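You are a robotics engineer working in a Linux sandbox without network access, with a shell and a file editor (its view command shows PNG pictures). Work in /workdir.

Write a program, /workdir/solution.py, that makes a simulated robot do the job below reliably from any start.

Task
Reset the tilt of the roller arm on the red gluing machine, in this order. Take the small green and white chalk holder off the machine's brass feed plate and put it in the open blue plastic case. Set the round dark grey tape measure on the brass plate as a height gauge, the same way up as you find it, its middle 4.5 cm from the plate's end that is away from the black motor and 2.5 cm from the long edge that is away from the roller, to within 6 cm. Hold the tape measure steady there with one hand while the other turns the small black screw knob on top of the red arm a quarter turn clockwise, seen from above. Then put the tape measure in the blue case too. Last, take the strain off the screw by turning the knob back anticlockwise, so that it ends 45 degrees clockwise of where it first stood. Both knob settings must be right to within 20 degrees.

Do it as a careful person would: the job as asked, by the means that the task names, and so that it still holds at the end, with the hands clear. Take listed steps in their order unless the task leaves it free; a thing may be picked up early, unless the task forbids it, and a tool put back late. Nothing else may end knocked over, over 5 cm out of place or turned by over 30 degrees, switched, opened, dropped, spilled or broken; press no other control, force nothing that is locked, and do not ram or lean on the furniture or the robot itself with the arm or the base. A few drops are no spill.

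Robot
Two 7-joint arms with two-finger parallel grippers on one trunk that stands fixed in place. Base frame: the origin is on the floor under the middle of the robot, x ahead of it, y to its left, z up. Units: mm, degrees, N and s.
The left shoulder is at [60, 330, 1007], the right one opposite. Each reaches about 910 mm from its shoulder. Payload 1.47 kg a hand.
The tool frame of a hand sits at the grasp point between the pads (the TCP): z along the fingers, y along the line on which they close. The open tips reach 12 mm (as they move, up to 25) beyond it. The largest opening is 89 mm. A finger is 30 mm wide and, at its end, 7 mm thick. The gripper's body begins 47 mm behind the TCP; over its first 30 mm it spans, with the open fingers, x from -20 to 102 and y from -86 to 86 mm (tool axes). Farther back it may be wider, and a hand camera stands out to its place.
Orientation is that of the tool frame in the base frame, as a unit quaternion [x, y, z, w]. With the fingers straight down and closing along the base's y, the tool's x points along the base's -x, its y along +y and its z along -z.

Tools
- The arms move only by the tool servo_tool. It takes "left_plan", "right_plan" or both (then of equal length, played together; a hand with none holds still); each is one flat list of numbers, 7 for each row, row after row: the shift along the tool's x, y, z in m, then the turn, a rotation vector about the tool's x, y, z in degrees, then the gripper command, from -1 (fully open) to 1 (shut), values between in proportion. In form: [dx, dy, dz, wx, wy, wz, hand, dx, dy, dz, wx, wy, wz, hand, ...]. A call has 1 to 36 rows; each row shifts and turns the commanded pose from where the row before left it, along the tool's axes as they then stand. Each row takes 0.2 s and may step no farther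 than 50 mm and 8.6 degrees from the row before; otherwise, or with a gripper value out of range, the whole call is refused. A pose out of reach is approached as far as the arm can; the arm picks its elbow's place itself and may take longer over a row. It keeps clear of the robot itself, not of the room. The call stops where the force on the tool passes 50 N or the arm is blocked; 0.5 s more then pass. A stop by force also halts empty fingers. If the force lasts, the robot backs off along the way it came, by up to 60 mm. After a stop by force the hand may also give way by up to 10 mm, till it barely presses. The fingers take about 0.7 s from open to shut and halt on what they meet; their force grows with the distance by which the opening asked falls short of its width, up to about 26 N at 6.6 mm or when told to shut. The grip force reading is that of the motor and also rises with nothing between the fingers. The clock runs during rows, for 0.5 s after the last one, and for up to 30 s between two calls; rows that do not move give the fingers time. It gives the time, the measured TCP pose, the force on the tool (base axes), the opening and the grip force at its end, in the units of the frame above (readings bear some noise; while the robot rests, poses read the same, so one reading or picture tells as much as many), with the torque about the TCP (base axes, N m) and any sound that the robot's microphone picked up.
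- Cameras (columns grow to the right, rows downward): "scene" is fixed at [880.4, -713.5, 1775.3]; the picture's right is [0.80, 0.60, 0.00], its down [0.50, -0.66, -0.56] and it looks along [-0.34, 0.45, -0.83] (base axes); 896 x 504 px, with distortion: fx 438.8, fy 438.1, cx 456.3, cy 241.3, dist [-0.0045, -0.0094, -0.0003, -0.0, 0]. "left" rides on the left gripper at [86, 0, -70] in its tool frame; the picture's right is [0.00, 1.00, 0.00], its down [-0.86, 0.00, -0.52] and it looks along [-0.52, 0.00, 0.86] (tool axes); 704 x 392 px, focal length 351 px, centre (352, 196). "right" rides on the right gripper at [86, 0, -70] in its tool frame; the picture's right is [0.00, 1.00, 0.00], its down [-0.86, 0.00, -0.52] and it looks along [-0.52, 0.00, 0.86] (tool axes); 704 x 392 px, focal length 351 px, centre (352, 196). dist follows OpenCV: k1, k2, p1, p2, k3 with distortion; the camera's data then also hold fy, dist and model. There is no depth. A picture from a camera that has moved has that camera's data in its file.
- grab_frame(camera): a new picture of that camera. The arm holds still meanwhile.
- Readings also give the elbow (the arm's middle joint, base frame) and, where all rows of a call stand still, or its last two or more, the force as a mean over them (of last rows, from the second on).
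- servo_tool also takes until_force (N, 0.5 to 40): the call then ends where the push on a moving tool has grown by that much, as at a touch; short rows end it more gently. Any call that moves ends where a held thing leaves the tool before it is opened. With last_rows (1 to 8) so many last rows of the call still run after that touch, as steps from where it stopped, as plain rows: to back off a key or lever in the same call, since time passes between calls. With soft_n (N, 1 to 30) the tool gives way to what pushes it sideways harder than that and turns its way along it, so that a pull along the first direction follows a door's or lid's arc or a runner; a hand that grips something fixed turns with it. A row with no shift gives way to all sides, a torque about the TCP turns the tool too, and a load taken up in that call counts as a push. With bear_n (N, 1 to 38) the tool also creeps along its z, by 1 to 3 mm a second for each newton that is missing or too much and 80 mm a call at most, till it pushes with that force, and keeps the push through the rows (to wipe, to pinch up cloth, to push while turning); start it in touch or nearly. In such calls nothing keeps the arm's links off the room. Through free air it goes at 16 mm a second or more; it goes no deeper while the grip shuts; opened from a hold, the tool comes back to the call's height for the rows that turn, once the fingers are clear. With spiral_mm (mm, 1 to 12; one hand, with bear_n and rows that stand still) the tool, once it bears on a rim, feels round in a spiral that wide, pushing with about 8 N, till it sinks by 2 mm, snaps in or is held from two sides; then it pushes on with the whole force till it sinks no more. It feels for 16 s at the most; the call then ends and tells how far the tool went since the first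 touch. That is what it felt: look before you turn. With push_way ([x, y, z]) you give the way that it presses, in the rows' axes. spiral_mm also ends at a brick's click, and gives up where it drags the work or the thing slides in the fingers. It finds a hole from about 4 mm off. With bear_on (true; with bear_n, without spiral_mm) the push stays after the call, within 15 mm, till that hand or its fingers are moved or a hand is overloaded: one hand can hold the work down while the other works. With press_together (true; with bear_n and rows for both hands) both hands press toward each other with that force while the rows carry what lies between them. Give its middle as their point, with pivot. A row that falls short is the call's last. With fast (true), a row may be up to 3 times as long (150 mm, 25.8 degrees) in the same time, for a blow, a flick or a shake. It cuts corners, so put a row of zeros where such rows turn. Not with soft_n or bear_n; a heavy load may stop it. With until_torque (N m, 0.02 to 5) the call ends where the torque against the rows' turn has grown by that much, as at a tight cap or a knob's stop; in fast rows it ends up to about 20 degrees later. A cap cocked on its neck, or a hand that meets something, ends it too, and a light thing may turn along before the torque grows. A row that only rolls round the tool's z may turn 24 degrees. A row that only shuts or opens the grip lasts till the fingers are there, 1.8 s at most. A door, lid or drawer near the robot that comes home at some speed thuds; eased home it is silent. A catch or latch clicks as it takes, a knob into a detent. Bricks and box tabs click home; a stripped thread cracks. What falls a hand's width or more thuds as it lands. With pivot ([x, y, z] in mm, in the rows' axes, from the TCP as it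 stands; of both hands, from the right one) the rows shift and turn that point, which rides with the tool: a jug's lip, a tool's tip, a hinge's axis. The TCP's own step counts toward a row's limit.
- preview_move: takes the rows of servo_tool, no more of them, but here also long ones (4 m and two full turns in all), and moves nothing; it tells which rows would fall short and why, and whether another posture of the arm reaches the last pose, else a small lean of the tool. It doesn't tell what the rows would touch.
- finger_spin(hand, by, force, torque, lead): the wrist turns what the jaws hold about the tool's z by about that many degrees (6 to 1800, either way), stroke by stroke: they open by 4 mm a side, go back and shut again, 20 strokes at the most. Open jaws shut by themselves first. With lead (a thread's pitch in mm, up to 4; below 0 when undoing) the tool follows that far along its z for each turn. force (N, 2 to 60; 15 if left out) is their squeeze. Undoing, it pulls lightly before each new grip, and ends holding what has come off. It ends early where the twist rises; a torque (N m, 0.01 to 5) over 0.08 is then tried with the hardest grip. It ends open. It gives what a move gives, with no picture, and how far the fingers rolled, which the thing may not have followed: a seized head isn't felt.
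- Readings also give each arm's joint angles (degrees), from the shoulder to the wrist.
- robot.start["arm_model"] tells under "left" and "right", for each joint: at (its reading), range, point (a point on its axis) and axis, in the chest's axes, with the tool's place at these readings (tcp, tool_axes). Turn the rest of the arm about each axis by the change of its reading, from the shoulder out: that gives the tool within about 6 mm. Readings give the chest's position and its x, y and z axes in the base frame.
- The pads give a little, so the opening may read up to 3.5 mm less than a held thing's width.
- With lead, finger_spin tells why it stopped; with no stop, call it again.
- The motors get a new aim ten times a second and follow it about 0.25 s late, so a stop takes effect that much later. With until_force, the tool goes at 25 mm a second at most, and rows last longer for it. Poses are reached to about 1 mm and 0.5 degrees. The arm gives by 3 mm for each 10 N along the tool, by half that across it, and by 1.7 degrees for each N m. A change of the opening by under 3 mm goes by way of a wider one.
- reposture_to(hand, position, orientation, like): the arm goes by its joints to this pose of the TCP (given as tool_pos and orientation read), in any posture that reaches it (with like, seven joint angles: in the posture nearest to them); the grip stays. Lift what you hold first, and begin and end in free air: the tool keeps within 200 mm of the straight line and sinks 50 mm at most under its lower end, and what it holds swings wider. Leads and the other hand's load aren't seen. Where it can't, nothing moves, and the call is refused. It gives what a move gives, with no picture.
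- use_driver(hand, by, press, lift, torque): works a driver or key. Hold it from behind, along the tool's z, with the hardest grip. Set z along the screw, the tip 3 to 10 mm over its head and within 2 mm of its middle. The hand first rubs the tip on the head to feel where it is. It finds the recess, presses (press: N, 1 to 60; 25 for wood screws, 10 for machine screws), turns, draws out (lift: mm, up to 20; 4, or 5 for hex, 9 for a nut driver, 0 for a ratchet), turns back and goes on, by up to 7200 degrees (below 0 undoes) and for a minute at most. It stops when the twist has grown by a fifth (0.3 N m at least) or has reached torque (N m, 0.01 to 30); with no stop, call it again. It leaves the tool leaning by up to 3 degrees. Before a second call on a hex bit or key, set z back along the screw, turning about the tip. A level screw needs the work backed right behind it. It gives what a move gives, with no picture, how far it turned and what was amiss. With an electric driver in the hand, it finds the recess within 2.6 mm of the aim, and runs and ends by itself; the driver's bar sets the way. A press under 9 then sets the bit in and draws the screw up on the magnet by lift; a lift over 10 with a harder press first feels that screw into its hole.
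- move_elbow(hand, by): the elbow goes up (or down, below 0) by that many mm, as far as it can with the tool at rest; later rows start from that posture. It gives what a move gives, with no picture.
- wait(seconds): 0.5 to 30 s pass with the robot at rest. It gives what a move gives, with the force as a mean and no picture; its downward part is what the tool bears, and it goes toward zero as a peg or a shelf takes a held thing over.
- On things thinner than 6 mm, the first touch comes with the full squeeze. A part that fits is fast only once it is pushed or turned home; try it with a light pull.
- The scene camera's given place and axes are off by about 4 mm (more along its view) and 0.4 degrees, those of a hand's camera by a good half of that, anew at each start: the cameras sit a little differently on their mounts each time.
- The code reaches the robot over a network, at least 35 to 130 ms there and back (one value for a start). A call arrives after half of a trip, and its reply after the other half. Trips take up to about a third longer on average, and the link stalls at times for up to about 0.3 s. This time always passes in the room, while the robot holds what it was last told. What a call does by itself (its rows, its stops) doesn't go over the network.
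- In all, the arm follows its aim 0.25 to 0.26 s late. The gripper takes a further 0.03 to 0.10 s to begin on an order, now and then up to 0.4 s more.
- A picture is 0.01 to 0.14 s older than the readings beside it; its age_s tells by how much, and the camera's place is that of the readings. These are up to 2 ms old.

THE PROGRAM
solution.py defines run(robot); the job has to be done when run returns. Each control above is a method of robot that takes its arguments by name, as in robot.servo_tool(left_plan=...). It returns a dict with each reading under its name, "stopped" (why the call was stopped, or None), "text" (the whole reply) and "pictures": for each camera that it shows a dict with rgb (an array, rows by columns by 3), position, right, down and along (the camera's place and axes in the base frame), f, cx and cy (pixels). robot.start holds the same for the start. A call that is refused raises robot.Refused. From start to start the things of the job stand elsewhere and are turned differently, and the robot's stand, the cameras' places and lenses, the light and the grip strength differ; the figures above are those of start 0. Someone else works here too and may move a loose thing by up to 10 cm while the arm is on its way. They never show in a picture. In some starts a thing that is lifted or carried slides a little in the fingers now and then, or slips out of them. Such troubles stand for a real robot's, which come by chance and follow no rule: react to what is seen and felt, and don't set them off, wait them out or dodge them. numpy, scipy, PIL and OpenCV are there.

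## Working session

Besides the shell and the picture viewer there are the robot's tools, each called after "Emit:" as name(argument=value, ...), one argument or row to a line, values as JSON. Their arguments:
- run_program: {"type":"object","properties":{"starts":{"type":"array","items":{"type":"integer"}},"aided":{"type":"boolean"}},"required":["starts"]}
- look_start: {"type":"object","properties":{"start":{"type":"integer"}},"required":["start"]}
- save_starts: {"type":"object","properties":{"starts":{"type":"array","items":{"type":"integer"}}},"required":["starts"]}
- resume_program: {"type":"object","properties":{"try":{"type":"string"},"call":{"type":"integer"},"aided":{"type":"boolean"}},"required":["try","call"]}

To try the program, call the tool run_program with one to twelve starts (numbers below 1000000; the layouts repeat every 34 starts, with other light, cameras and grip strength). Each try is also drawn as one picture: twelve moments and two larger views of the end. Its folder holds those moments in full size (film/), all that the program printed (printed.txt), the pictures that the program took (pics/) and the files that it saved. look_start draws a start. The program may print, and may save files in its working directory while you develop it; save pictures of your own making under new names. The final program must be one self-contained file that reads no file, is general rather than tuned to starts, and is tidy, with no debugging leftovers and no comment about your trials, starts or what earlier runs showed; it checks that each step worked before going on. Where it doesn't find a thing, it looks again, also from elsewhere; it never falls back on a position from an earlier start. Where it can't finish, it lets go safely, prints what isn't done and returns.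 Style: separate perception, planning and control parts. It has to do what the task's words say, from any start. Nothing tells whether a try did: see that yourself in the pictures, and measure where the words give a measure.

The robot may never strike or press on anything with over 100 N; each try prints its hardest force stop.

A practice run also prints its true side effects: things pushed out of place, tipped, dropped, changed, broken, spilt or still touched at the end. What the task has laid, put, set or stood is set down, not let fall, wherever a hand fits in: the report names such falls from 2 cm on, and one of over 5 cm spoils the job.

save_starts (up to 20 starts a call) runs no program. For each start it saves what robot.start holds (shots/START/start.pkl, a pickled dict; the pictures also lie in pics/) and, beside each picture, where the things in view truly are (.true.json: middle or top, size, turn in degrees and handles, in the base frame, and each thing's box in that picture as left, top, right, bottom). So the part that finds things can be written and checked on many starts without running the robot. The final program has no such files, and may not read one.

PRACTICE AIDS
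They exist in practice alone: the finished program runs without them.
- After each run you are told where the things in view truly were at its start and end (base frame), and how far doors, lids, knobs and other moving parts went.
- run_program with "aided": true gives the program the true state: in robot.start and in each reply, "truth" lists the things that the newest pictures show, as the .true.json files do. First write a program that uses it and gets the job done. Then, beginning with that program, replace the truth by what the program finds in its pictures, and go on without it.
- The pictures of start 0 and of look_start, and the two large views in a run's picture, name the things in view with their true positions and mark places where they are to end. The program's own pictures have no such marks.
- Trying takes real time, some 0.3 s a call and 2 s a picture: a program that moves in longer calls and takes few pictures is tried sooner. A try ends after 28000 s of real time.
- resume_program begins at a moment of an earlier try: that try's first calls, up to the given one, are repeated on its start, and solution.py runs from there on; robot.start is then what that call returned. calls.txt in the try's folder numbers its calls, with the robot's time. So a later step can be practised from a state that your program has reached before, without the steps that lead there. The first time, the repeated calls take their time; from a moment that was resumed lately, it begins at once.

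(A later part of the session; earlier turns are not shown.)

```bash
cd /workdir; cat dev/p4_control.py; cat dev/x_trace.py
```

```text
# ======================================================================================================
# Control
# ======================================================================================================

class Hand:
    """Moves one arm and its gripper, and keeps their newest readings."""
    POSTURE = (30.0, 0.0, 80.0, 0.0, 50.0, 0.0)       # of the joints after the first: elbow up, wrist straight

    def __init__(self, robot, side):
        self.robot, self.side, self.arm = robot, side, Arm(robot.start, side)
        bearing = 35 if side == "left" else -5        # it rests high above everything, in front of its shoulder
        self.rest = Pose(self.arm.shoulder + 380 * heading(bearing) + 190 * Z, tool_axes(bearing, 20))
        self.command = -1.0
        self.mount = Pose()
        self.load = None                              # the Grasp, while a thing is held
        self._read(robot.start)

    def _read(self, reply):
        side = self.side
        self.pose = Pose(reply[side + "_tool_pos"], Rotation.from_quat(reply[side + "_orientation"]).as_matrix())
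        self.opening, self.joints = reply[side + "_opening"], reply[side + "_joint angles"]
        return reply.get("stopped")

    def _servo(self, rows, **options):
        plan = [float(value) for row in rows for value in (*row, self.command)]
        return self._read(self.robot.servo_tool(**{self.side + "_plan": plan}, **options))

    def _play(self, poses, **options):
        """Go through closely spaced poses. Returns why the arm was stopped, or None."""
        while poses:
            poses = between(self.pose, poses[0], 48, 8) + poses[1:]
            steps = [a.inverse() @ b for a, b in zip([self.pose] + poses, poses[:36])]
            stopped = self._servo([(*step.p / 1000, *Rotation.from_matrix(step.R).as_rotvec(degrees=True))
                                   for step in steps], **options)
            if stopped:
                return stopped
            poses = poses[36:]
        return None

    @property
    def points(self):
        return np.vstack([Gripper.points(self.opening)] + self._load_points())

    def _load_points(self):
        return [self.load.held(self.load.shape.POINTS)] if self.load else []

    def has_load(self):
        """Whether the fingers still stand apart by about the held thing's width."""
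        self._read(self.robot.wait(seconds=0.5))
        return self.opening > min(self.load.width - 5, 20)

    def _check(self, stopped):
        if self.load and (stopped or self.opening < self.load.width - 4) and not self.has_load():
            shape, self.load = self.load.shape, None
            for rise in (20, 40):
                self._play([self.arm.within_reach(self.pose.shifted(rise * Z))])
            raise Slip(shape)

    def follow(self, poses):
        """Go through the poses, and make up for a small miss of the last one."""
        goal = poses[-1]
        for route in (poses, [goal]):
            stopped = self._play(route)
            self._check(stopped)
            if stopped:
                raise Trouble(f"the {self.side} arm was stopped: {stopped}")
            if self.pose.distance(goal) < 8 and self.pose.angle(goal) < 5:
                return
            if self.pose.distance(goal) > 25:
                break
        raise Trouble(f"the {self.side} arm fell short of its aim")

    def move(self, goal, step=20.0):
        self.follow(between(self.pose, goal, step, 7))

    def settle(self, goal):
        """Move, and make up for what the arm misses."""
        for _ in range(3):
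            if self.pose.distance(goal) > 1.0 or self.pose.angle(goal) > 0.6:
                self.move(goal, step=10)

    def feel(self, goal, force, step=4.0):
        """Move slowly to the goal. Returns whether the hand touched something first."""
        stopped = self._play(between(self.pose, goal, step, 2), until_force=force)
        self._check(stopped)
        return bool(stopped)

    def slide(self, shift, force):
        """Move sideways while pressing down with the force."""
        self._play(between(self.pose, self.pose.shifted(shift), 2.5, 2), bear_n=force,
                   push_way=(self.pose.R.T @ -Z).tolist())

    def travel(self, goal, solids, via=()):
        """Go over the solids to the goal, low and slowly with a load."""
        if 15 < abs(self.joints[2]) < 75:             # an elbow left out to the side lets the shoulder wind up
            self._read(self.robot.move_elbow(hand=self.side, by=100))
        points = self.points
        if self.load:                                 # should the thing drop, the finger tips are to pass over it
            points = np.vstack([points, Gripper.tip(0) * Z - (2 * self.load.shape.RISE - 20) * self.pose.R[2]])
        self.follow(plan_route(self.arm, [self.pose, *via, goal], points, solids,
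                               step=20 if self.load else 32, low=bool(self.load)))

    @property
    def is_wound_up(self):
        """Whether joints that share an axis have turned far against each other, toward their ends."""
        return abs(self.joints[0] - self.arm.first_joint(self.pose.p)) > 55 or max(np.abs(self.joints[2:7:2])) > 150

    def swing(self, goal):
        """Go by the joints, through free air only."""
        like = [self.arm.first_joint(goal.p), *self.POSTURE]
        try:
            stopped = self._read(self.robot.reposture_to(
                hand=self.side, position=goal.p.tolist(), like=like,
                orientation=Rotation.from_matrix(goal.R).as_quat().tolist()))
        except self.robot.Refused as refusal:
            stopped = str(refusal)
        if stopped:
            raise Trouble(f"the {self.side} arm could not swing over: {stopped}")

    def open(self, width):
        self.load = None
        command = float(np.clip(1 - 2 * width / Gripper.WIDEST, -1, 1))
        if command != self.command or abs(self.opening - width) > 2:
            self.command = command
            self._servo([np.zeros(6)] * 2)

    def shut(self):
        """Shut the fingers; returns the width of what they met."""
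        self.command = 1.0
        self._servo([np.zeros(6)] * 3)
        return self.opening

    def look(self):
        hidden = [Gripper.finger(self.opening, side) for side in (1, -1)] + self._load_points()
        view = View(self.robot.grab_frame(camera=self.side)["pictures"][self.side], [self.pose(p) for p in hidden])
        view.remount(self.mount)
        return view




class _Traced:
    def __init__(self, robot):
        self._r, self.start, self.Refused = robot, robot.start, robot.Refused
        self._f, self._n, self._pic = open("trace.txt", "w"), 0, 0

    def __getattr__(self, name):
        import inspect
        call = getattr(self._r, name)

        def traced(**kw):
            self._n += 1
            stack = [f.function for f in inspect.stack(0)[1:12] if not f.function.startswith(("_", "<")) and f.function not in ("run", "attempt")]
            head = f"{self._n} {'<'.join(stack[:5])} {name} "
            side = kw.get("hand") or kw.get("camera") or ("left" if "left_plan" in kw else "right")
            if side + "_plan" in kw:
                rows = np.reshape(kw[side + "_plan"], (-1, 7))
                head += f"{side[0].upper()} n={len(rows)} d={np.round(1000 * rows[:, :3].sum(0), 1)} g={rows[-1, 6]:.2f} " + " ".join(f"{k}={v}" for k, v in kw.items() if k in ("until_force", "bear_n"))
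            try:
                r = call(**kw)
            except Exception as e:
                self._f.write(head + f" REFUSED {e}\n"); self._f.flush()
                raise
            if side + "_tool_pos" in r:
                head += f" | t={r['time']} p={r[side + '_tool_pos']} F={r[side + '_wrist_force']} o={r[side + '_opening']}"
                if "travel" in head or "swing" in head or name == "move_elbow":
                    head += f" J={[round(j) for j in r[side + '_joint angles']]}"
                if name == "wait":
                    head += f" Lo={r['left_opening']} LF={r['left_wrist_force']}"
            if r.get("stopped"):
                head += f" STOP {r['stopped']}"
            for line in r.get("text", "").splitlines():
                if "sound" in line or "hear" in line or "short" in line:
                    head += " ## " + line
            if r.get("truth") and name == "grab_frame":
                tr = r["truth"]
                tr = tr.get("things", tr) if isinstance(tr, dict) else tr
                for t in tr:
                    if isinstance(t, dict) and t["name"].startswith(("chalk", "tape", "blue case", "roller gap")):
                        head += f" [{t['name'][:5]} " + (f"{t['now']}]" if "now" in t else f"{t.get('centre') or t.get('top')} y{t.get('yaw')} t{t.get('tilt')}]")
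            self._f.write(head + "\n"); self._f.flush()
            return r
        return traced


_run = run


def run(robot):
    traced = _Traced(robot)
    log = open("notes.txt", "w")

    def spy(name):
        inner = globals()[name]

        def outer(*a):
            got = inner(*a)
            extra = ""
            if name == "confirm":
                s = fit([a[0]], a[1].outline, a[2], reaches=(4, 2, 1.2))
                extra = f"score {s.score:.2f} d {s.pose.distance(a[2]):.1f} a {s.pose.angle(a[2]):.1f}"
            log.write(f"{traced._n} {name} {a[1].__name__} " + (f"{np.round(got.p, 1)} y{got.yaw:.0f} t{got.tilt:.0f} " if got else "NONE ") + extra + "\n")
            log.flush()
            return got
        globals()[name] = outer
    for name in ("find", "find_fallen", "confirm"):
        spy(name)
    _run(traced)
```

```bash
cd /workdir; cat dev/p5_job.py
```

```text
# ======================================================================================================
# The job
# ======================================================================================================

class Job:
    # Overviews of the right arm's reach: bearing, and distances of the camera and its target from the shoulder.
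    SWEEP = ((-12, 620, 830), (18, 470, 470), (38, 570, 700))
    WIDER_SWEEP = ((-45, 560, 680), (-15, 470, 470), (10, 600, 760), (60, 520, 600))
    # Close views of the machine: camera position in its frame, and which way is up in the picture.
    MACHINE_VIEWS = (((20, -20, 340), 35), ((-30, -50, 340), 95), ((20, -150, 300), 0), ((0, 90, 340), -10))
    TRIES = 12

    def __init__(self, robot):
        self.robot, self.left, self.right = robot, Hand(robot, "left"), Hand(robot, "right")
        self.scene = None
        self.fallen = set()                           # the things that may lie any way up
        self.doubted = []                             # poses at which a last look did not show the thing
        self.missed = []                              # tool poses at which a grasp failed
        self.knob, self.knob_turn = None, 0.0

    def solids(self, without=None):
        if self.scene:
            return self.scene.solids(without)
        return [Box(Pose(), (-2000, 2000), (-2000, 2000), (0, self.right.arm.shoulder[2]))]

    # ---- Looking

    def look_from(self, eye, target, facing=None):
        hand = self.right
        solids = self.solids(without=hand.load and hand.load.shape)
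        if hand.is_wound_up and not hand.load:
            hand.travel(hand.rest, solids)
            hand.swing(hand.rest)
        hand.travel(plan_look(hand.arm, eye, target, hand.points, solids, facing, 22 if hand.load else 0), solids)
        if not hand.load:
            hand.open(Gripper.WIDEST)
        return hand.look()

    def sweep(self, sectors):
        shoulder = self.right.arm.shoulder
        return [self.look_from(shoulder + near * heading(bearing) + 330 * Z,
                               shoulder + far * heading(bearing) - 250 * Z) for bearing, near, far in sectors]

    def look_round(self, place):
        return [self.look_from(place + 150 * heading(way) + 380 * Z, place + 90 * heading(way))
                for way in self.scene.machine.yaw + np.array([-90, 180, 90])]

    def survey(self):
        """Find the machine, calibrate the right hand's camera on the way, and note the loose things."""
        for hand in (self.left, self.right):
            hand.swing(hand.rest)
        shoulder, fixed = self.right.arm.shoulder, View(self.robot.start["pictures"]["scene"])
        wide = self.sweep(self.SWEEP)
        rough = find_machine(wide + [fixed], shoulder)
        if not rough:
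            wide += self.sweep(self.WIDER_SWEEP)
            rough = find_machine(wide, shoulder)
        if not rough:
            raise Trouble("the machine was not found")
        close = [self.look_from(rough(eye), rough((40, 20, 0)), wrap(rough.yaw + up))
                 for eye, up in self.MACHINE_VIEWS]
        self.right.mount = calibrate_mount(wide + close)
        for view in wide + close:
            view.remount(self.right.mount)
        machine = fit_machine(close, find_machine(close, shoulder) or rough)
        if machine.score < 0.5:
            raise Trouble("the machine was not made out clearly")
        self.scene = Scene(machine.pose)
        for views, shape, middle, half in ((wide, Case, self.bench, 450), (wide, Tape, self.bench, 450),
                                           (close, Chalk, machine.pose.p, 150)):
            self.keep(shape, find(views, shape, self.scene, middle, half))

    @property
    def bench(self):
        """The middle of the part of the table that the right arm works on."""
        return self.right.arm.shoulder + 550 * heading(20)

    def keep(self, shape, pose):
        if pose:
            self.scene.things[shape] = pose
        return pose

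    def note(self, views, shape, middle, half, plain_views):
        """Search the pictures for a thing, first as it usually stands, and keep its pose."""
        pose = next(filter(None, (find(some, shape, self.scene, middle, half) for some in plain_views)), None)
        if shape in self.fallen or not pose and shape is not Case:
            pose = len(views) > 1 and find_fallen(views, shape, self.scene, middle, half, pose)
        return self.keep(shape, pose)

    def look_closely(self, shape, place, again=True):
        """Look for a thing from above a place; if that is not enough, from both sides of there."""
        machine, views = self.scene.machine, []
        away = heading(self.right.arm.bearing(place) - 90)
        if place[2] > machine.p[2] - 20:
            away = machine.R @ Y * (1 if machine.local(place)[1] > 50 else -1)
        for side in (45, -90, 130):
            views.append(self.look_from(place + side * away + (300 if shape is Case else 260) * Z, place))
            pose = self.note(views, shape, place, 160, [[view] for view in views])
            if pose and again and np.linalg.norm(pose.p - place) > 70:
                return self.look_closely(shape, pose.p, again=False)
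            if pose:
                return views[-1]
        return None

    def likely_places(self, shape):
        """Where to look for a thing: where it was, then wherever wider and wider overviews suggest."""
        known, machine = self.scene.things.get(shape), self.scene.machine
        if known:
            yield known.p
            views = self.look_round(known.p)
            if self.note(views, shape, known.p, 300, [views]):
                yield self.scene.things[shape].p
        if shape is Chalk:
            yield from (machine(plate) for plate in (Machine.FAR_PLATE, (0, 0, 0)))
        for sectors in (self.SWEEP, self.WIDER_SWEEP):
            views = self.sweep(sectors)
            if self.note(views, shape, self.bench, 450, [views]):
                yield self.scene.things[shape].p

    def locate(self, shape):
        """Find a thing anew. Returns a close picture that shows it."""
        last_seen = self.scene.things.get(shape)
        for place in self.likely_places(shape):
            view = self.look_closely(shape, place)
            if view:
                return view
            self.keep(shape, last_seen)
        raise Trouble(f"{shape.NAME} was not found")

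    def last_look(self, shape):
        """How a thing lies compared with its known pose, seen from where the hand is.

        Part of it may be hidden from there. So if it was missed here before and then found unmoved, that counts.
        """
        known = self.scene.things[shape]
        seen = confirm(self.right.look(), shape, known)
        if not seen and all(known.distance(pose) > 4 for pose in self.doubted):
            self.doubted.append(known)
            raise Moved(f"{shape.NAME} does not show where it was seen")
        return (seen or known) @ known.inverse()

    def lose(self, shape):
        """Take a thing that slipped to lie under the hand."""
        self.scene.things[shape] = Pose(self.scene.under(self.right.pose.p) + shape.RISE * Z)
        self.fallen.add(shape)

    # ---- Picking up and setting down

    def grip(self, grasp, hover):
        """Close the right hand on a thing, with a look at it from the hover pose and one just before."""
        hand, shape, back = self.right, grasp.shape, hover.p - grasp.tool.p
        hand.open(grasp.opening)
        hand.travel(hover, self.solids())
        change = self.last_look(shape)
        tool, self.scene.things[shape] = change @ grasp.tool, change @ self.scene.things[shape]
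        hand.settle(tool.shifted(back))
        try:
            touched = hand.feel(tool.shifted(back / 5), 4.0) or hand.feel(tool, 4.0, step=2)
            if touched and hand.pose.distance(tool) > 4.5:
                raise Trouble(f"the fingers met something on the way to {shape.NAME}")
            if touched:
                hand.move(hand.pose.shifted(1.5 * Z))
            self.last_look(shape)
            if abs(hand.shut() - grasp.width) > (3 if shape is Chalk else 4):
                raise Trouble(f"the fingers did not get hold of {shape.NAME}")
        except Trouble as trouble:
            if not isinstance(trouble, Moved):
                self.missed.append(tool)
            hand.open(grasp.opening)
            hand.move(tool.shifted(back), step=10)
            raise
        miss = tool.local(hand.pose.p) * (1, 0, 1)
        hand.load = grasp._replace(held=grasp.held.shifted(-miss))

    def lift(self):
        hand = self.right
        legs = plan_lift(hand.arm, hand.pose, hand.points, *solids_round(self.scene, hand.load.shape))
        hand.follow([pose for a, b in zip((hand.pose, *legs), legs) for pose in between(a, b, 10, 7)])

    def carry(self, goal):
        hand = self.right
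        goal = hand.arm.within_reach(goal)
        hand.travel(goal, self.solids(without=hand.load.shape), plan_exit(self.scene.machine, hand.pose, goal))

    def set_down(self, tool, leeway=16.0):
        """Lower the held thing till it rests, within the leeway of where it should; let go and draw the hand up."""
        hand, grasp = self.right, self.right.load
        touched = hand.pose.p[2] > tool.p[2] + 14 and hand.feel(tool.shifted(12 * Z), 3.0)
        touched = touched or hand.feel(tool.shifted(-leeway * Z), 3.0, step=2)
        if not touched or hand.pose.p[2] > tool.p[2] + leeway:
            hand.move(hand.arm.within_reach(hand.pose.shifted(50 * Z)))
            raise Trouble(f"{grasp.shape.NAME} did not come to rest where it should")
        thing = self.scene.things[grasp.shape] = hand.pose @ grasp.held
        if abs(hand.pose.p[2] - tool.p[2]) < 8 and thing.tilt < 35:
            self.fallen.discard(grasp.shape)
        else:
            self.fallen.add(grasp.shape)
        if grasp.shape is Chalk:                      # the finger tips are down too, and would drag the case
            hand.move(hand.pose.shifted(1.5 * Z))
        hand.open(grasp.width + EASE)
        clear = hand.arm.within_reach(hand.pose.shifted(30 * Z), spare=1)
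        above = hand.arm.within_reach(clear.shifted(45 * Z))
        hand.follow(between(hand.pose, clear, 8, 7) + between(clear, above, 16, 7))

    def put_aside(self):
        """Set the held thing down on the free table, or else where it was taken from."""
        spot = plan_rest(self.right.arm, self.scene, self.right.load)
        tool = spot.tool if spot else self.right.load.tool
        self.carry(tool.shifted(55 * Z))
        self.set_down(tool, leeway=45.0)

    def drag(self, shape):
        """Draw a thing out of a tight place with the finger tips. Returns whether there was a way to."""
        hand, shift = self.right, way_out(self.scene, shape)
        tool = shift is not None and plan_drag(hand.arm, self.scene, shape, shift)
        if not tool:
            return False
        hand.shut()
        hand.travel(hand.arm.within_reach(tool.shifted(HOVER * Z)), self.solids())
        hand.settle(tool.shifted((45 if hand.arm.reaches(tool.p + 45 * Z, tool.R) else 30) * Z))
        try:
            touched = hand.feel(tool.shifted(8 * Z), 3.0) or hand.feel(tool.shifted(-9 * Z), 3.0, step=2)
            if touched and hand.pose.distance(tool) < (4 if shape is Chalk else 9):
                hand.slide(shift, 4.0 if shape is Chalk else 10.0)
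        finally:
            hand.move(hand.arm.within_reach(hand.pose.shifted(HOVER * Z)))
        self.locate(shape)
        return True

    def choose(self, shape, grasps, plan_spot):
        """Plan a pick with a grasp unlike those that have failed there; with none where two have."""
        def is_new(grasp):
            near = [tool for tool in self.missed if tool.distance(grasp.tool) < 30]
            return len(near) < 2 and all(tool.angle(grasp.tool) > 35 for tool in near)

        return plan_pick(self.right.arm, self.scene, shape, filter(is_new, grasps), plan_spot)

    def fetch_chalk(self, plan_spot):
        """Grip the chalk holder for that spot. Where the fingers would be cramped, drag it out first."""
        arm = self.right.arm
        for drags_left in (2, 1, 0):
            plan = self.choose(Chalk, chalk_grasps(arm, self.scene, 4.5, 75), plan_spot)
            if plan or not drags_left or not self.drag(Chalk):
                break
        plan = plan or self.choose(Chalk, chalk_grasps(arm, self.scene, 1.5, 45), plan_spot)
        if not plan:
            self.missed.clear()
            raise Trouble(f"there is no room for the fingers at {Chalk.NAME}")
        self.grip(*plan)

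    def fetch_tape(self, plan_spot):
        """Grip the tape measure for that spot. If it has toppled, or no grasp serves, get it to free table first."""
        arm = self.right.arm
        for _ in range(7):
            grasps = tape_grasps(arm, self.scene)
            plan = self.scene.things[Tape].tilt < 20 and self.choose(Tape, grasps, plan_spot)
            if plan:
                return self.grip(*plan)
            plan = self.choose(Tape, grasps, lambda grasp: plan_rest(arm, self.scene, grasp))
            if plan:
                self.grip(*plan)
                self.lift()
                self.put_aside()
                self.locate(Tape)
            elif not self.drag(Tape):
                break
        self.missed.clear()
        raise Trouble(f"no grasp of {Tape.NAME} leads to its place")

    # ---- The steps

    def is_stowed(self, shape):
        view, things = self.locate(shape), self.scene.things
        if things[shape].distance(things[Case]) < 160 and not confirm(view, Case, things[Case]):
            self.locate(Case)
            self.locate(shape)
        return Case.holds(things[Case], shape, things[shape])

    def stow(self, shape):
        """Put a thing in the case."""
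        hand, things = self.right, self.scene.things

        def plan_spot(grasp):
            return plan_stow(hand.arm, self.scene, grasp, room_left)

        if hand.load or Case not in things or shape is Tape:
            view = self.locate(Case)
            if shape is Tape:
                self.keep(Chalk, find([view], Chalk, self.scene, things[Case].p, 160))
        if not hand.load and self.is_stowed(shape):
            return
        tape_is_in = Tape in things and Case.holds(things[Case], Tape, things[Tape])
        room_left = tape_room(hand.arm, things[Case]) if shape is Chalk and not tape_is_in else None
        if not hand.load:
            (self.fetch_chalk if shape is Chalk else self.fetch_tape)(plan_spot)
            self.lift()
        spot = plan_spot(hand.load)
        if not spot:
            raise Trouble(f"{shape.NAME} does not go into the case as it is held")
        self.carry(spot.tool.shifted(44 * Z))
        change = self.last_look(Case)
        tool, things[Case] = change @ spot.tool, change @ things[Case]
        hand.settle(tool.shifted(34 * Z))
        self.last_look(Case)
        self.set_down(tool)
        if not self.is_stowed(shape):
            raise Trouble(f"{shape.NAME} did not end in the case")

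    def on_plate(self):
        tape = self.scene.things[Tape]
        x, y, z = self.scene.machine.local(tape.p) - Machine.GAUGE
        return tape.tilt < 10 and abs(z - Tape.RISE) < 5 and np.hypot(x, y) < 50

    def set_gauge(self):
        """Stand the tape measure on the plate."""
        hand = self.right
        stands = [gauge_stand(self.scene.machine, self.left.arm, Machine.GAUGE[0] - out) for out in (0, 10, 20)]

        def plan_spot(grasp):
            return plan_stand(hand.arm, self.scene, grasp, stands)

        self.locate(Tape)
        if self.on_plate():
            return
        self.fetch_tape(plan_spot)
        self.lift()
        spot = plan_spot(hand.load)
        if not spot:
            raise Trouble(f"{Tape.NAME} does not go on the plate as it is held")
        self.carry(spot.tool.shifted(40 * Z))
        self.set_down(spot.tool)
        self.locate(Tape)
        if not self.on_plate():
            raise Trouble(f"{Tape.NAME} does not stand in its place")

    def offer_gauge(self):
        """Shift the tape measure along the plate, within the allowance, till the left hand can reach it."""
        hand, stand = self.right, plan_gauge(self.scene.machine, self.left.arm)

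        def plan_spot(grasp):
            return plan_stand(hand.arm, self.scene, grasp, [stand])

        for shifts_left in (2, 1, 0):
            tape = self.scene.things[Tape]
            x, y, _ = stand.local(tape.p)
            if self.on_plate() and abs(x) < 3 and abs(y) < 4 and abs(wrap(tape.yaw - stand.yaw, 180)) < 4:
                return
            if not shifts_left or not self.on_plate():
                raise Trouble(f"{Tape.NAME} does not stand where the left hand can take it")
            self.fetch_tape(plan_spot)
            spot = plan_spot(hand.load)
            if not spot:
                raise Trouble(f"{Tape.NAME} cannot be shifted as it is held")
            hand.move(hand.pose.shifted(12 * Z), step=4)
            hand.move(spot.tool.shifted(12 * Z), step=10)
            self.set_down(spot.tool)
            self.locate(Tape)

    def hold_gauge(self):
        """Pinch the standing tape measure with the left hand."""
        hand, tape = self.left, self.scene.things[Tape]
        tool, _ = plan_pinch(hand.arm, tape)
        back = -unit(tool.R[:, 2] * (1, 1, 0))
        grasp = Grasp(Tape, tool, 54.0, np.ptp(Tape.SPAN[1]), tool.inverse() @ tape, 0)
        hand.open(grasp.opening)
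        hand.travel(tool.shifted(90 * back + 30 * Z), self.solids())
        hand.settle(tool.shifted(35 * back))
        touched = hand.feel(tool.shifted(4 * back), 3.0) or hand.feel(tool, 3.0, step=1)
        if touched or abs(hand.shut() - grasp.width) > 3:
            self.release_gauge()
            raise Trouble(f"the left hand did not get hold of {Tape.NAME}")
        hand.load = grasp

    def release_gauge(self):
        hand = self.left
        hand.open(54)
        hand.move(hand.pose.shifted(-45 * unit(hand.pose.R[:, 2] * (1, 1, 0))), step=6)
        hand.travel(hand.rest, self.solids())

    def read_knob(self, expected):
        """Look at the knob and add up how far it has turned clockwise; its lobes repeat, so `expected` decides."""
        rough = self.knob or self.scene.machine @ Pose(Machine.KNOB)
        for side in (-12, -50, 25):
            view = self.look_from(rough.p + side * heading(self.right.arm.bearing(rough.p)) + 205 * Z, rough.p)
            seen = fit_knob(view, rough)
            if seen:
                if self.knob:
                    self.knob_turn += expected + wrap(self.knob.yaw - seen.yaw - expected, Knob.PERIOD)
                self.knob = seen
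                return
        raise Trouble("the knob was not made out")

    def set_knob(self, setting):
        """Turn the knob, stroke by stroke, to so many degrees clockwise of where it first stood."""
        hand = self.right
        for _ in range(8):
            if self.left.load and not self.left.has_load():
                self.release_gauge()
                raise Trouble(f"the left hand lost {Tape.NAME}")
            rest = setting - self.knob_turn
            if abs(rest) < 5:
                return
            angle = rest / np.ceil(abs(rest) / 32)
            poses = plan_stroke(hand.arm, self.knob, angle)
            hand.open(64)
            hand.travel(poses[0].shifted(HOVER * Z), self.solids())
            hand.settle(poses[0].shifted(40 * Z))
            try:
                if hand.feel(poses[0], 5.0) or abs(hand.shut() - Knob.WIDTH) > 6:
                    raise Trouble("the fingers did not get hold of the knob")
                hand.follow(poses[1:])
            finally:
                hand.open(64)
                hand.move(hand.arm.within_reach(hand.pose.shifted(HOVER * Z)), step=12)
                self.read_knob(0.6 * angle)
        raise Trouble("the knob does not follow the hand")

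    def gauged_turn(self):
        """The quarter turn, with the left hand on the tape measure throughout."""
        if plan_pinch(self.left.arm, plan_gauge(self.scene.machine, self.left.arm))[1] < 4:
            raise Hopeless(f"the left arm is too short to hold {Tape.NAME} on the plate")
        if not self.left.load:
            self.set_gauge()
            self.offer_gauge()
            self.read_knob(0)
            self.hold_gauge()
        self.set_knob(90)

    def ease_knob(self):
        self.read_knob(0)
        self.set_knob(45)

    def check_case(self):
        for shape in (Chalk, Tape):
            if not self.is_stowed(shape):
                self.stow(shape)

    # ---- Running it

    def attempt(self, step):
        """Try a step till it works. Returns whether it did."""
        keep_load = False
        for _ in range(self.TRIES):
            try:
                if self.right.load and not keep_load:
                    self.put_aside()
                step()
                return True
            except (Trouble, self.robot.Refused) as trouble:
                print(f"Trouble: {trouble}")
                if isinstance(trouble, Hopeless):
                    break
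                keep_load = isinstance(trouble, Moved)
                if isinstance(trouble, Slip):
                    self.lose(trouble.shape)
        return False

    def clear_hand(self, hand):
        if hand is self.left and hand.load:
            self.release_gauge()
        hand.travel(hand.rest, self.solids())
        hand.open(Gripper.WIDEST)

    def run(self):
        steps = [("find the machine", self.survey),
                 ("put the chalk holder in the case", lambda: self.stow(Chalk)),
                 ("set the tape measure on the plate", self.set_gauge),
                 ("hold the tape measure and turn the knob a quarter turn clockwise", self.gauged_turn),
                 ("let go of the tape measure", lambda: self.clear_hand(self.left)),
                 ("put the tape measure in the case", lambda: self.stow(Tape)),
                 ("turn the knob back to 45 degrees", self.ease_knob),
                 ("see that both things still lie in the case", self.check_case)]
        while steps and self.attempt(steps[0][1]):
            steps.pop(0)
        undone = [name for name, _ in steps]
        undone += [f"take the {hand.side} hand clear" for hand in (self.right, self.left)
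                   if not self.attempt(lambda: self.clear_hand(hand))]
        print("Not done: " + "; ".join(undone) if undone else "The job is done.")


def run(robot):
    Job(robot).run()
```

Emit:
run_program(
  starts=[73,74,75,76,77,78,79,80,81,82,83,84],
  aided=false,
)

```text
start 73: the program ran to its end; ended at 558 s after 247 calls; force stops 0; side effects: none; picture: runs/028_start73/film.png
truly, at the start (base frame, mm): chalk holder middle [697.0, -406.0, 887.0], turned 161.0 degrees; blue case top [465.0, -49.0, 724.0], turned 103.0 degrees; tape measure middle [390.0, -245.0, 753.0], turned -162.0 degrees; brass feed plate top [743.0, -452.0, 881.0], turned -135.0 degrees; roller gap knob middle [847.0, -590.0, 963.0], turned to -0.0 degrees (shut -180.0, open 540.0)
truly, at the end (base frame, mm): chalk holder middle [511.0, -43.0, 729.0], turned -74.0 degrees; blue case top [465.0, -48.0, 724.0], turned 103.0 degrees; tape measure middle [460.0, -47.0, 757.0], turned 168.0 degrees; brass feed plate top [743.0, -452.0, 881.0], turned -135.0 degrees; roller gap knob middle [847.0, -589.0, 963.0], turned to 45.7 degrees (shut -180.0, open 540.0)
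truly, parts that move: roller gap knob turns from -180 (shut) to 540 (open) degrees: -0 at the start, -0 to 89.2 on the way, 45.7 at the end; pressure roller turns from 0 (shut) to 360 (open) degrees: 0 at the start, 0 to 0 on the way, -0 at the end; gap screw slides from -3 (shut) to 7 (open) mm: -0 at the start, -0 to 1 on the way, 0.5 at the end; glue roller turns from 0 (shut) to 360 (open) degrees: 0 at the start, 0 to 0 on the way, 0 at the end; glue valve turns from 65 (shut) to 0 (open) degrees: 65 at the start, 65 to 65 on the way, 65 at the end; pressure arm turns from 0 (shut) to 14 (open) degrees: -0 at the start, -0 to 0.5 on the way, 0.3 at the end
Trouble: the tape measure slipped out of the fingers
Trouble: the tape measure does not show where it was seen
The job is done.

start 74: the program ran to its end; ended at 412 s after 222 calls; force stops 0; side effects: none; picture: runs/028_start74/film.png
truly, at the start (base frame, mm): chalk holder middle [790.0, -373.0, 884.0], turned -45.0 degrees; blue case top [449.0, -32.0, 724.0], turned -174.0 degrees; tape measure middle [420.0, -214.0, 753.0], turned 74.0 degrees; brass feed plate top [743.0, -452.0, 881.0], turned -135.0 degrees; roller gap knob middle [847.0, -590.0, 963.0], turned to -0.0 degrees (shut -180.0, open 540.0)
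truly, at the end (base frame, mm): chalk holder middle [447.0, -58.0, 729.0], turned -16.0 degrees; blue case top [449.0, -32.0, 724.0], turned -174.0 degrees; tape measure middle [448.0, -10.0, 757.0], turned -13.0 degrees; brass feed plate top [743.0, -452.0, 881.0], turned -135.0 degrees; roller gap knob middle [847.0, -589.0, 963.0], turned to 43.8 degrees (shut -180.0, open 540.0)
truly, parts that move: roller gap knob turns from -180 (shut) to 540 (open) degrees: -0 at the start, -0 to 89.1 on the way, 43.8 at the end; pressure roller turns from 0 (shut) to 360 (open) degrees: 0 at the start, 0 to 0 on the way, 0 at the end; gap screw slides from -3 (shut) to 7 (open) mm: -0 at the start, -0 to 1 on the way, 0.5 at the end; glue roller turns from 0 (shut) to 360 (open) degrees: 0 at the start, 0 to 0 on the way, 0 at the end; glue valve turns from 65 (shut) to 0 (open) degrees: 65 at the start, 65 to 65 on the way, 65 at the end; pressure arm turns from 0 (shut) to 14 (open) degrees: -0 at the start, -0 to 0.5 on the way, 0.2 at the end
The job is done.

start 75: the program ran to its end; ended at 408 s after 222 calls; force stops 0; side effects: none; picture: runs/028_start75/film.png
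truly, at the start (base frame, mm): chalk holder middle [784.0, -411.0, 887.0], turned -56.0 degrees; blue case top [483.0, -27.0, 724.0], turned 29.0 degrees; tape measure middle [568.0, -121.0, 753.0], turned -57.0 degrees; brass feed plate top [779.0, -416.0, 881.0], turned -135.0 degrees; roller gap knob middle [883.0, -554.0, 963.0], turned to -0.0 degrees (shut -180.0, open 540.0)
truly, at the end (base frame, mm): chalk holder middle [489.0, -52.0, 729.0], turned 29.0 degrees; blue case top [483.0, -27.0, 724.0], turned 29.0 degrees; tape measure middle [468.0, -18.0, 757.0], turned 29.0 degrees; brass feed plate top [779.0, -416.0, 881.0], turned -135.0 degrees; roller gap knob middle [883.0, -554.0, 963.0], turned to 46.3 degrees (shut -180.0, open 540.0)
truly, parts that move: roller gap knob turns from -180 (shut) to 540 (open) degrees: -0 at the start, -0 to 89.9 on the way, 46.3 at the end; pressure roller turns from 0 (shut) to 360 (open) degrees: 0 at the start, 0 to 0 on the way, 0 at the end; gap screw slides from -3 (shut) to 7 (open) mm: -0 at the start, -0 to 1 on the way, 0.5 at the end; glue roller turns from 0 (shut) to 360 (open) degrees: 0 at the start, 0 to 0 on the way, 0 at the end; glue valve turns from 65 (shut) to 0 (open) degrees: 65 at the start, 65 to 65 on the way, 65 at the end; pressure arm turns from 0 (shut) to 14 (open) degrees: -0 at the start, -0 to 0.5 on the way, 0.3 at the end
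The job is done.

start 76: the program ran to its end; ended at 411 s after 207 calls; force stops 0; side effects: none; picture: runs/028_start76/film.png
truly, at the start (base frame, mm): chalk holder middle [746.0, -391.0, 887.0], turned 46.0 degrees; blue case top [754.0, 95.0, 724.0], turned 35.0 degrees; tape measure middle [513.0, -38.0, 753.0], turned -145.0 degrees; brass feed plate top [779.0, -416.0, 881.0], turned -135.0 degrees; roller gap knob middle [883.0, -554.0, 963.0], turned to -0.0 degrees (shut -180.0, open 540.0)
truly, at the end (base frame, mm): chalk holder middle [736.0, 111.0, 729.0], turned 25.0 degrees; blue case top [754.0, 95.0, 724.0], turned 35.0 degrees; tape measure middle [763.0, 73.0, 757.0], turned -145.0 degrees; brass feed plate top [779.0, -416.0, 881.0], turned -135.0 degrees; roller gap knob middle [883.0, -554.0, 963.0], turned to 45.5 degrees (shut -180.0, open 540.0)
truly, parts that move: roller gap knob turns from -180 (shut) to 540 (open) degrees: -0 at the start, -0.2 to 89.2 on the way, 45.5 at the end; pressure roller turns from 0 (shut) to 360 (open) degrees: 0 at the start, 0 to 0 on the way, -0 at the end; gap screw slides from -3 (shut) to 7 (open) mm: -0 at the start, -0 to 1 on the way, 0.5 at the end; glue roller turns from 0 (shut) to 360 (open) degrees: 0 at the start, 0 to 0 on the way, 0 at the end; glue valve turns from 65 (shut) to 0 (open) degrees: 65 at the start, 65 to 65 on the way, 65 at the end; pressure arm turns from 0 (shut) to 14 (open) degrees: -0 at the start, -0 to 0.5 on the way, 0.3 at the end; gluer switch turns from -45 (shut) to 45 (open) degrees: -45 at the start, -45 to -45 on the way, -45 at the end
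The job is done.

start 77: the program ran to its end; ended at 422 s after 215 calls; force stops 0; side effects: none; picture: runs/028_start77/film.png
truly, at the start (base frame, mm): chalk holder middle [762.0, -479.0, 887.0], turned 34.0 degrees; blue case top [646.0, 79.0, 724.0], turned 178.0 degrees; tape measure middle [411.0, -112.0, 753.0], turned -122.0 degrees; brass feed plate top [743.0, -452.0, 881.0], turned -135.0 degrees; roller gap knob middle [847.0, -590.0, 963.0], turned to -0.0 degrees (shut -180.0, open 540.0)
truly, at the end (base frame, mm): chalk holder middle [639.0, 106.0, 729.0], turned 38.0 degrees; blue case top [646.0, 79.0, 724.0], turned 178.0 degrees; tape measure middle [651.0, 64.0, 757.0], turned -142.0 degrees; brass feed plate top [743.0, -452.0, 881.0], turned -135.0 degrees; roller gap knob middle [847.0, -589.0, 963.0], turned to 47.2 degrees (shut -180.0, open 540.0)
truly, parts that move: roller gap knob turns from -180 (shut) to 540 (open) degrees: -0 at the start, -0 to 89.8 on the way, 47.2 at the end; pressure roller turns from 0 (shut) to 360 (open) degrees: 0 at the start, 0 to 0 on the way, -0 at the end; gap screw slides from -3 (shut) to 7 (open) mm: -0 at the start, -0 to 1 on the way, 0.5 at the end; glue roller turns from 0 (shut) to 360 (open) degrees: 0 at the start, 0 to 0 on the way, 0 at the end; glue valve turns from 65 (shut) to 0 (open) degrees: 65 at the start, 65 to 65 on the way, 65 at the end; pressure arm turns from 0 (shut) to 14 (open) degrees: -0 at the start, -0 to 0.5 on the way, 0.3 at the end
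The job is done.

start 78: the program ran to its end; ended at 476 s after 229 calls; force stops 0; side effects: none; picture: runs/028_start78/film.png
truly, at the start (base frame, mm): chalk holder middle [816.0, -455.0, 887.0], turned -45.0 degrees; blue case top [535.0, -15.0, 724.0], turned -48.0 degrees; tape measure middle [407.0, -131.0, 753.0], turned -169.0 degrees; brass feed plate top [779.0, -416.0, 881.0], turned -135.0 degrees; roller gap knob middle [883.0, -554.0, 963.0], turned to -0.0 degrees (shut -180.0, open 540.0)
truly, at the end (base frame, mm): chalk holder middle [511.0, -11.0, 729.0], turned 74.0 degrees; blue case top [535.0, -15.0, 724.0], turned -48.0 degrees; tape measure middle [562.0, -26.0, 757.0], turned -138.0 degrees; roller gap knob middle [883.0, -554.0, 963.0], turned to 45.1 degrees (shut -180.0, open 540.0)
truly, parts that move: roller gap knob turns from -180 (shut) to 540 (open) degrees: -0 at the start, -0 to 91.6 on the way, 45.1 at the end; pressure roller turns from 0 (shut) to 360 (open) degrees: 0 at the start, 0 to 0 on the way, 0 at the end; gap screw slides from -3 (shut) to 7 (open) mm: -0 at the start, -0 to 1 on the way, 0.5 at the end; glue roller turns from 0 (shut) to 360 (open) degrees: 0 at the start, 0 to 0 on the way, 0 at the end; glue valve turns from 65 (shut) to 0 (open) degrees: 65 at the start, 65 to 65 on the way, 65 at the end; pressure arm turns from 0 (shut) to 14 (open) degrees: -0 at the start, -0 to 0.5 on the way, 0.3 at the end
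Trouble: the tape measure slipped out of the fingers
The job is done.

start 79: the program ran to its end; ended at 451 s after 227 calls; force stops 0; side effects: none; picture: runs/028_start79/film.png
truly, at the start (base frame, mm): chalk holder middle [756.0, -410.0, 887.0], turned -11.0 degrees; blue case top [439.0, -16.0, 724.0], turned -4.0 degrees; tape measure middle [564.0, -137.0, 753.0], turned -112.0 degrees; brass feed plate top [779.0, -416.0, 881.0], turned -135.0 degrees; roller gap knob middle [883.0, -554.0, 963.0], turned to -0.0 degrees (shut -180.0, open 540.0)
truly, at the end (base frame, mm): chalk holder middle [430.0, 9.0, 729.0], turned 37.0 degrees; blue case top [439.0, -16.0, 724.0], turned -4.0 degrees; tape measure middle [444.0, -32.0, 757.0], turned -144.0 degrees; brass feed plate top [779.0, -416.0, 881.0], turned -135.0 degrees; roller gap knob middle [883.0, -554.0, 963.0], turned to 42.9 degrees (shut -180.0, open 540.0)
truly, parts that move: roller gap knob turns from -180 (shut) to 540 (open) degrees: -0 at the start, -0 to 87.6 on the way, 42.9 at the end; pressure roller turns from 0 (shut) to 360 (open) degrees: 0 at the start, 0 to 0 on the way, -0 at the end; gap screw slides from -3 (shut) to 7 (open) mm: -0 at the start, -0 to 1 on the way, 0.5 at the end; glue roller turns from 0 (shut) to 360 (open) degrees: 0 at the start, 0 to 0 on the way, 0 at the end; glue valve turns from 65 (shut) to 0 (open) degrees: 65 at the start, 65 to 65 on the way, 65 at the end; pressure arm turns from 0 (shut) to 14 (open) degrees: -0 at the start, -0 to 0.5 on the way, 0.2 at the end
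Trouble: the tape measure slipped out of the fingers
The job is done.

start 80: the program ran to its end; ended at 408 s after 213 calls; force stops 0; side effects: none; picture: runs/028_start80/film.png
truly, at the start (base frame, mm): chalk holder middle [838.0, -325.0, 884.0], turned -45.0 degrees; blue case top [659.0, 79.0, 724.0], turned 6.0 degrees; tape measure middle [392.0, -83.0, 753.0], turned -138.0 degrees; brass feed plate top [779.0, -416.0, 881.0], turned -135.0 degrees; roller gap knob middle [883.0, -554.0, 963.0], turned to -0.0 degrees (shut -180.0, open 540.0)
truly, at the end (base frame, mm): chalk holder middle [657.0, 52.0, 729.0], turned -7.0 degrees; blue case top [660.0, 80.0, 724.0], turned 6.0 degrees; tape measure middle [655.0, 108.0, 757.0], turned -164.0 degrees; roller gap knob middle [883.0, -554.0, 963.0], turned to 43.4 degrees (shut -180.0, open 540.0); size 43 right insole middle [517.0, -680.0, 888.0]
truly, parts that move: roller gap knob turns from -180 (shut) to 540 (open) degrees: -0 at the start, -0.1 to 88.4 on the way, 43.4 at the end; pressure roller turns from 0 (shut) to 360 (open) degrees: 0 at the start, 0 to 0 on the way, -0 at the end; gap screw slides from -3 (shut) to 7 (open) mm: -0 at the start, -0 to 1 on the way, 0.5 at the end; glue roller turns from 0 (shut) to 360 (open) degrees: 0 at the start, 0 to 0 on the way, 0 at the end; glue valve turns from 65 (shut) to 0 (open) degrees: 65 at the start, 65 to 65 on the way, 65 at the end; pressure arm turns from 0 (shut) to 14 (open) degrees: -0 at the start, -0 to 0.5 on the way, 0.2 at the end
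The job is done.

start 81: the program ran to its end; ended at 423 s after 217 calls; force stops 0; side effects: none; picture: runs/028_start81/film.png
truly, at the start (base frame, mm): chalk holder middle [764.0, -375.0, 887.0], turned 126.0 degrees; blue case top [573.0, 111.0, 724.0], turned 22.0 degrees; tape measure middle [449.0, -198.0, 753.0], turned 48.0 degrees; brass feed plate top [779.0, -416.0, 881.0], turned -135.0 degrees; roller gap knob middle [883.0, -554.0, 963.0], turned to -0.0 degrees (shut -180.0, open 540.0)
truly, at the end (base frame, mm): chalk holder middle [574.0, 83.0, 729.0], turned -139.0 degrees; blue case top [573.0, 111.0, 724.0], turned 22.0 degrees; tape measure middle [561.0, 132.0, 757.0], turned 41.0 degrees; brass feed plate top [779.0, -416.0, 881.0], turned -135.0 degrees; roller gap knob middle [883.0, -554.0, 963.0], turned to 43.6 degrees (shut -180.0, open 540.0)
truly, parts that move: roller gap knob turns from -180 (shut) to 540 (open) degrees: -0 at the start, -0 to 89.4 on the way, 43.6 at the end; pressure roller turns from 0 (shut) to 360 (open) degrees: 0 at the start, 0 to 0 on the way, 0 at the end; gap screw slides from -3 (shut) to 7 (open) mm: -0 at the start, -0 to 1 on the way, 0.5 at the end; glue roller turns from 0 (shut) to 360 (open) degrees: 0 at the start, 0 to 0 on the way, 0 at the end; glue valve turns from 65 (shut) to 0 (open) degrees: 65 at the start, 65 to 65 on the way, 65 at the end; pressure arm turns from 0 (shut) to 14 (open) degrees: -0 at the start, -0 to 0.5 on the way, 0.2 at the end
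The job is done.

start 82: the program ran to its end; ended at 395 s after 209 calls; force stops 0; side effects: none; picture: runs/028_start82/film.png
truly, at the start (base frame, mm): chalk holder middle [775.0, -401.0, 887.0], turned 105.0 degrees; blue case top [699.0, 70.0, 724.0], turned -162.0 degrees; tape measure middle [419.0, -34.0, 753.0], turned 170.0 degrees; brass feed plate top [779.0, -416.0, 881.0], turned -135.0 degrees; roller gap knob middle [883.0, -554.0, 963.0], turned to -0.0 degrees (shut -180.0, open 540.0)
truly, at the end (base frame, mm): chalk holder middle [679.0, 97.0, 729.0], turned 176.0 degrees; blue case top [699.0, 70.0, 724.0], turned -162.0 degrees; tape measure middle [704.0, 40.0, 757.0], turned -152.0 degrees; brass feed plate top [779.0, -416.0, 881.0], turned -135.0 degrees; roller gap knob middle [883.0, -554.0, 963.0], turned to 44.5 degrees (shut -180.0, open 540.0)
truly, parts that move: roller gap knob turns from -180 (shut) to 540 (open) degrees: -0 at the start, -0 to 87.3 on the way, 44.5 at the end; pressure roller turns from 0 (shut) to 360 (open) degrees: 0 at the start, 0 to 0 on the way, -0 at the end; gap screw slides from -3 (shut) to 7 (open) mm: -0 at the start, -0 to 1 on the way, 0.5 at the end; glue roller turns from 0 (shut) to 360 (open) degrees: 0 at the start, 0 to 0 on the way, 0 at the end; glue valve turns from 65 (shut) to 0 (open) degrees: 65 at the start, 65 to 65 on the way, 65 at the end; pressure arm turns from 0 (shut) to 14 (open) degrees: -0 at the start, -0 to 0.5 on the way, 0.3 at the end
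The job is done.

start 83: the program ran to its end; ended at 425 s after 223 calls; force stops 0; side effects: none; picture: runs/028_start83/film.png
truly, at the start (base frame, mm): chalk holder middle [750.0, -394.0, 887.0], turned -142.0 degrees; blue case top [506.0, -35.0, 724.0], turned -128.0 degrees; tape measure middle [325.0, -126.0, 753.0], turned -55.0 degrees; brass feed plate top [779.0, -416.0, 881.0], turned -135.0 degrees; roller gap knob middle [883.0, -554.0, 963.0], turned to -0.0 degrees (shut -180.0, open 540.0)
truly, at the end (base frame, mm): chalk holder middle [517.0, -55.0, 729.0], turned -148.0 degrees; blue case top [506.0, -35.0, 724.0], turned -128.0 degrees; tape measure middle [485.0, -24.0, 757.0], turned -148.0 degrees; brass feed plate top [779.0, -416.0, 881.0], turned -135.0 degrees; roller gap knob middle [883.0, -554.0, 963.0], turned to 45.7 degrees (shut -180.0, open 540.0)
truly, parts that move: roller gap knob turns from -180 (shut) to 540 (open) degrees: -0 at the start, -0 to 90.3 on the way, 45.7 at the end; pressure roller turns from 0 (shut) to 360 (open) degrees: 0 at the start, 0 to 0 on the way, -0 at the end; gap screw slides from -3 (shut) to 7 (open) mm: -0 at the start, -0 to 1 on the way, 0.5 at the end; glue roller turns from 0 (shut) to 360 (open) degrees: 0 at the start, 0 to 0 on the way, 0 at the end; glue valve turns from 65 (shut) to 0 (open) degrees: 65 at the start, 65 to 65 on the way, 65 at the end; pressure arm turns from 0 (shut) to 14 (open) degrees: -0 at the start, -0 to 0.5 on the way, 0.3 at the end
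Trouble: the chalk holder does not show where it was seen
The job is done.

start 84: the program ran to its end; ended at 387 s after 201 calls; force stops 0; side effects: none; picture: runs/028_start84/film.png
truly, at the start (base frame, mm): chalk holder middle [837.0, -326.0, 884.0], turned -45.0 degrees; blue case top [548.0, -40.0, 724.0], turned -112.0 degrees; tape measure middle [338.0, -151.0, 753.0], turned -6.0 degrees; brass feed plate top [779.0, -416.0, 881.0], turned -135.0 degrees; roller gap knob middle [883.0, -554.0, 963.0], turned to -0.0 degrees (shut -180.0, open 540.0)
truly, at the end (base frame, mm): chalk holder middle [526.0, -20.0, 729.0], turned 96.0 degrees; blue case top [548.0, -40.0, 724.0], turned -112.0 degrees; tape measure middle [571.0, -58.0, 757.0], turned 57.0 degrees; brass feed plate top [779.0, -416.0, 881.0], turned -135.0 degrees; roller gap knob middle [883.0, -554.0, 963.0], turned to 44.8 degrees (shut -180.0, open 540.0)
truly, parts that move: roller gap knob turns from -180 (shut) to 540 (open) degrees: -0 at the start, -0 to 89.7 on the way, 44.8 at the end; pressure roller turns from 0 (shut) to 360 (open) degrees: 0 at the start, 0 to 0 on the way, -0 at the end; gap screw slides from -3 (shut) to 7 (open) mm: -0 at the start, -0 to 1 on the way, 0.5 at the end; glue roller turns from 0 (shut) to 360 (open) degrees: 0 at the start, 0 to 0 on the way, 0 at the end; glue valve turns from 65 (shut) to 0 (open) degrees: 65 at the start, 65 to 65 on the way, 65 at the end; pressure arm turns from 0 (shut) to 14 (open) degrees: -0 at the start, -0 to 0.5 on the way, 0.3 at the end
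The job is done.
```

View /workdir/runs/028_start73/film.png

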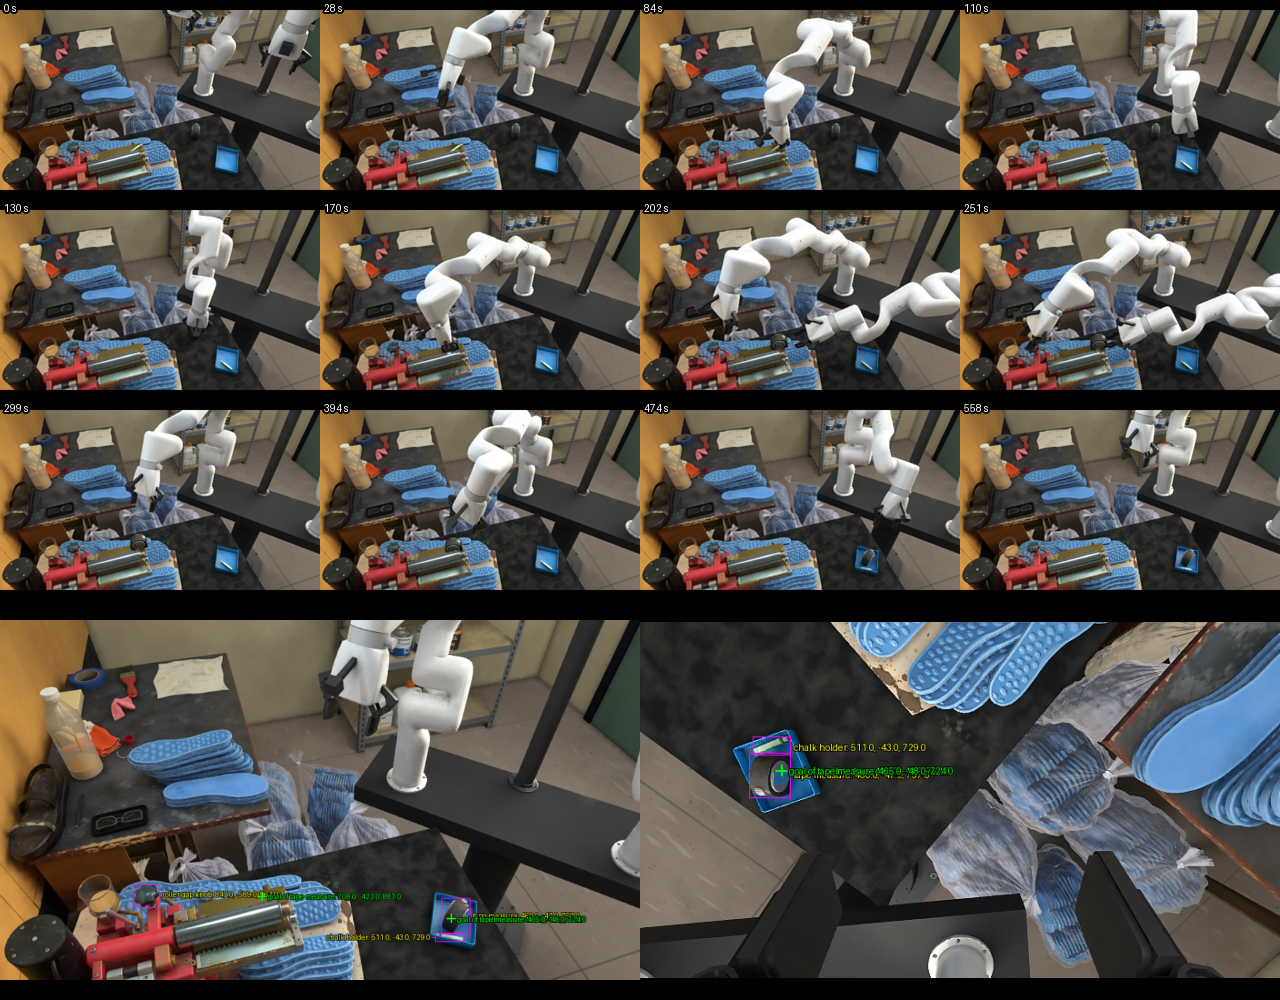

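```bash
cd /workdir; cp solution.py /tmp/solution_028.py; ls runs/028_start73 runs/028_start73/film; head -5 runs/028_start73/calls.txt; awk 'length>120{print FILENAME": "FNR": "length}' dev/p[1-5]_*.py; python -m pyflakes solution.py 2>&1 | head
```

```text
runs/028_start73:
calls.txt
film
film.png
pics
printed.txt
solution.py

runs/028_start73/film:
00_0s.png
01_28s.png
02_84s.png
03_110s.png
04_130s.png
05_170s.png
06_202s.png
07_251s.png
08_299s.png
09_394s.png
10_474s.png
11_558s.png
1 3.4 s reposture_to
2 7.1 s reposture_to
3 9.5 s servo_tool
4 9.6 s grab_frame
5 12.5 s servo_tool
dev/p3_planning.py: 173: 121
python3.13: No module named pyflakes
```

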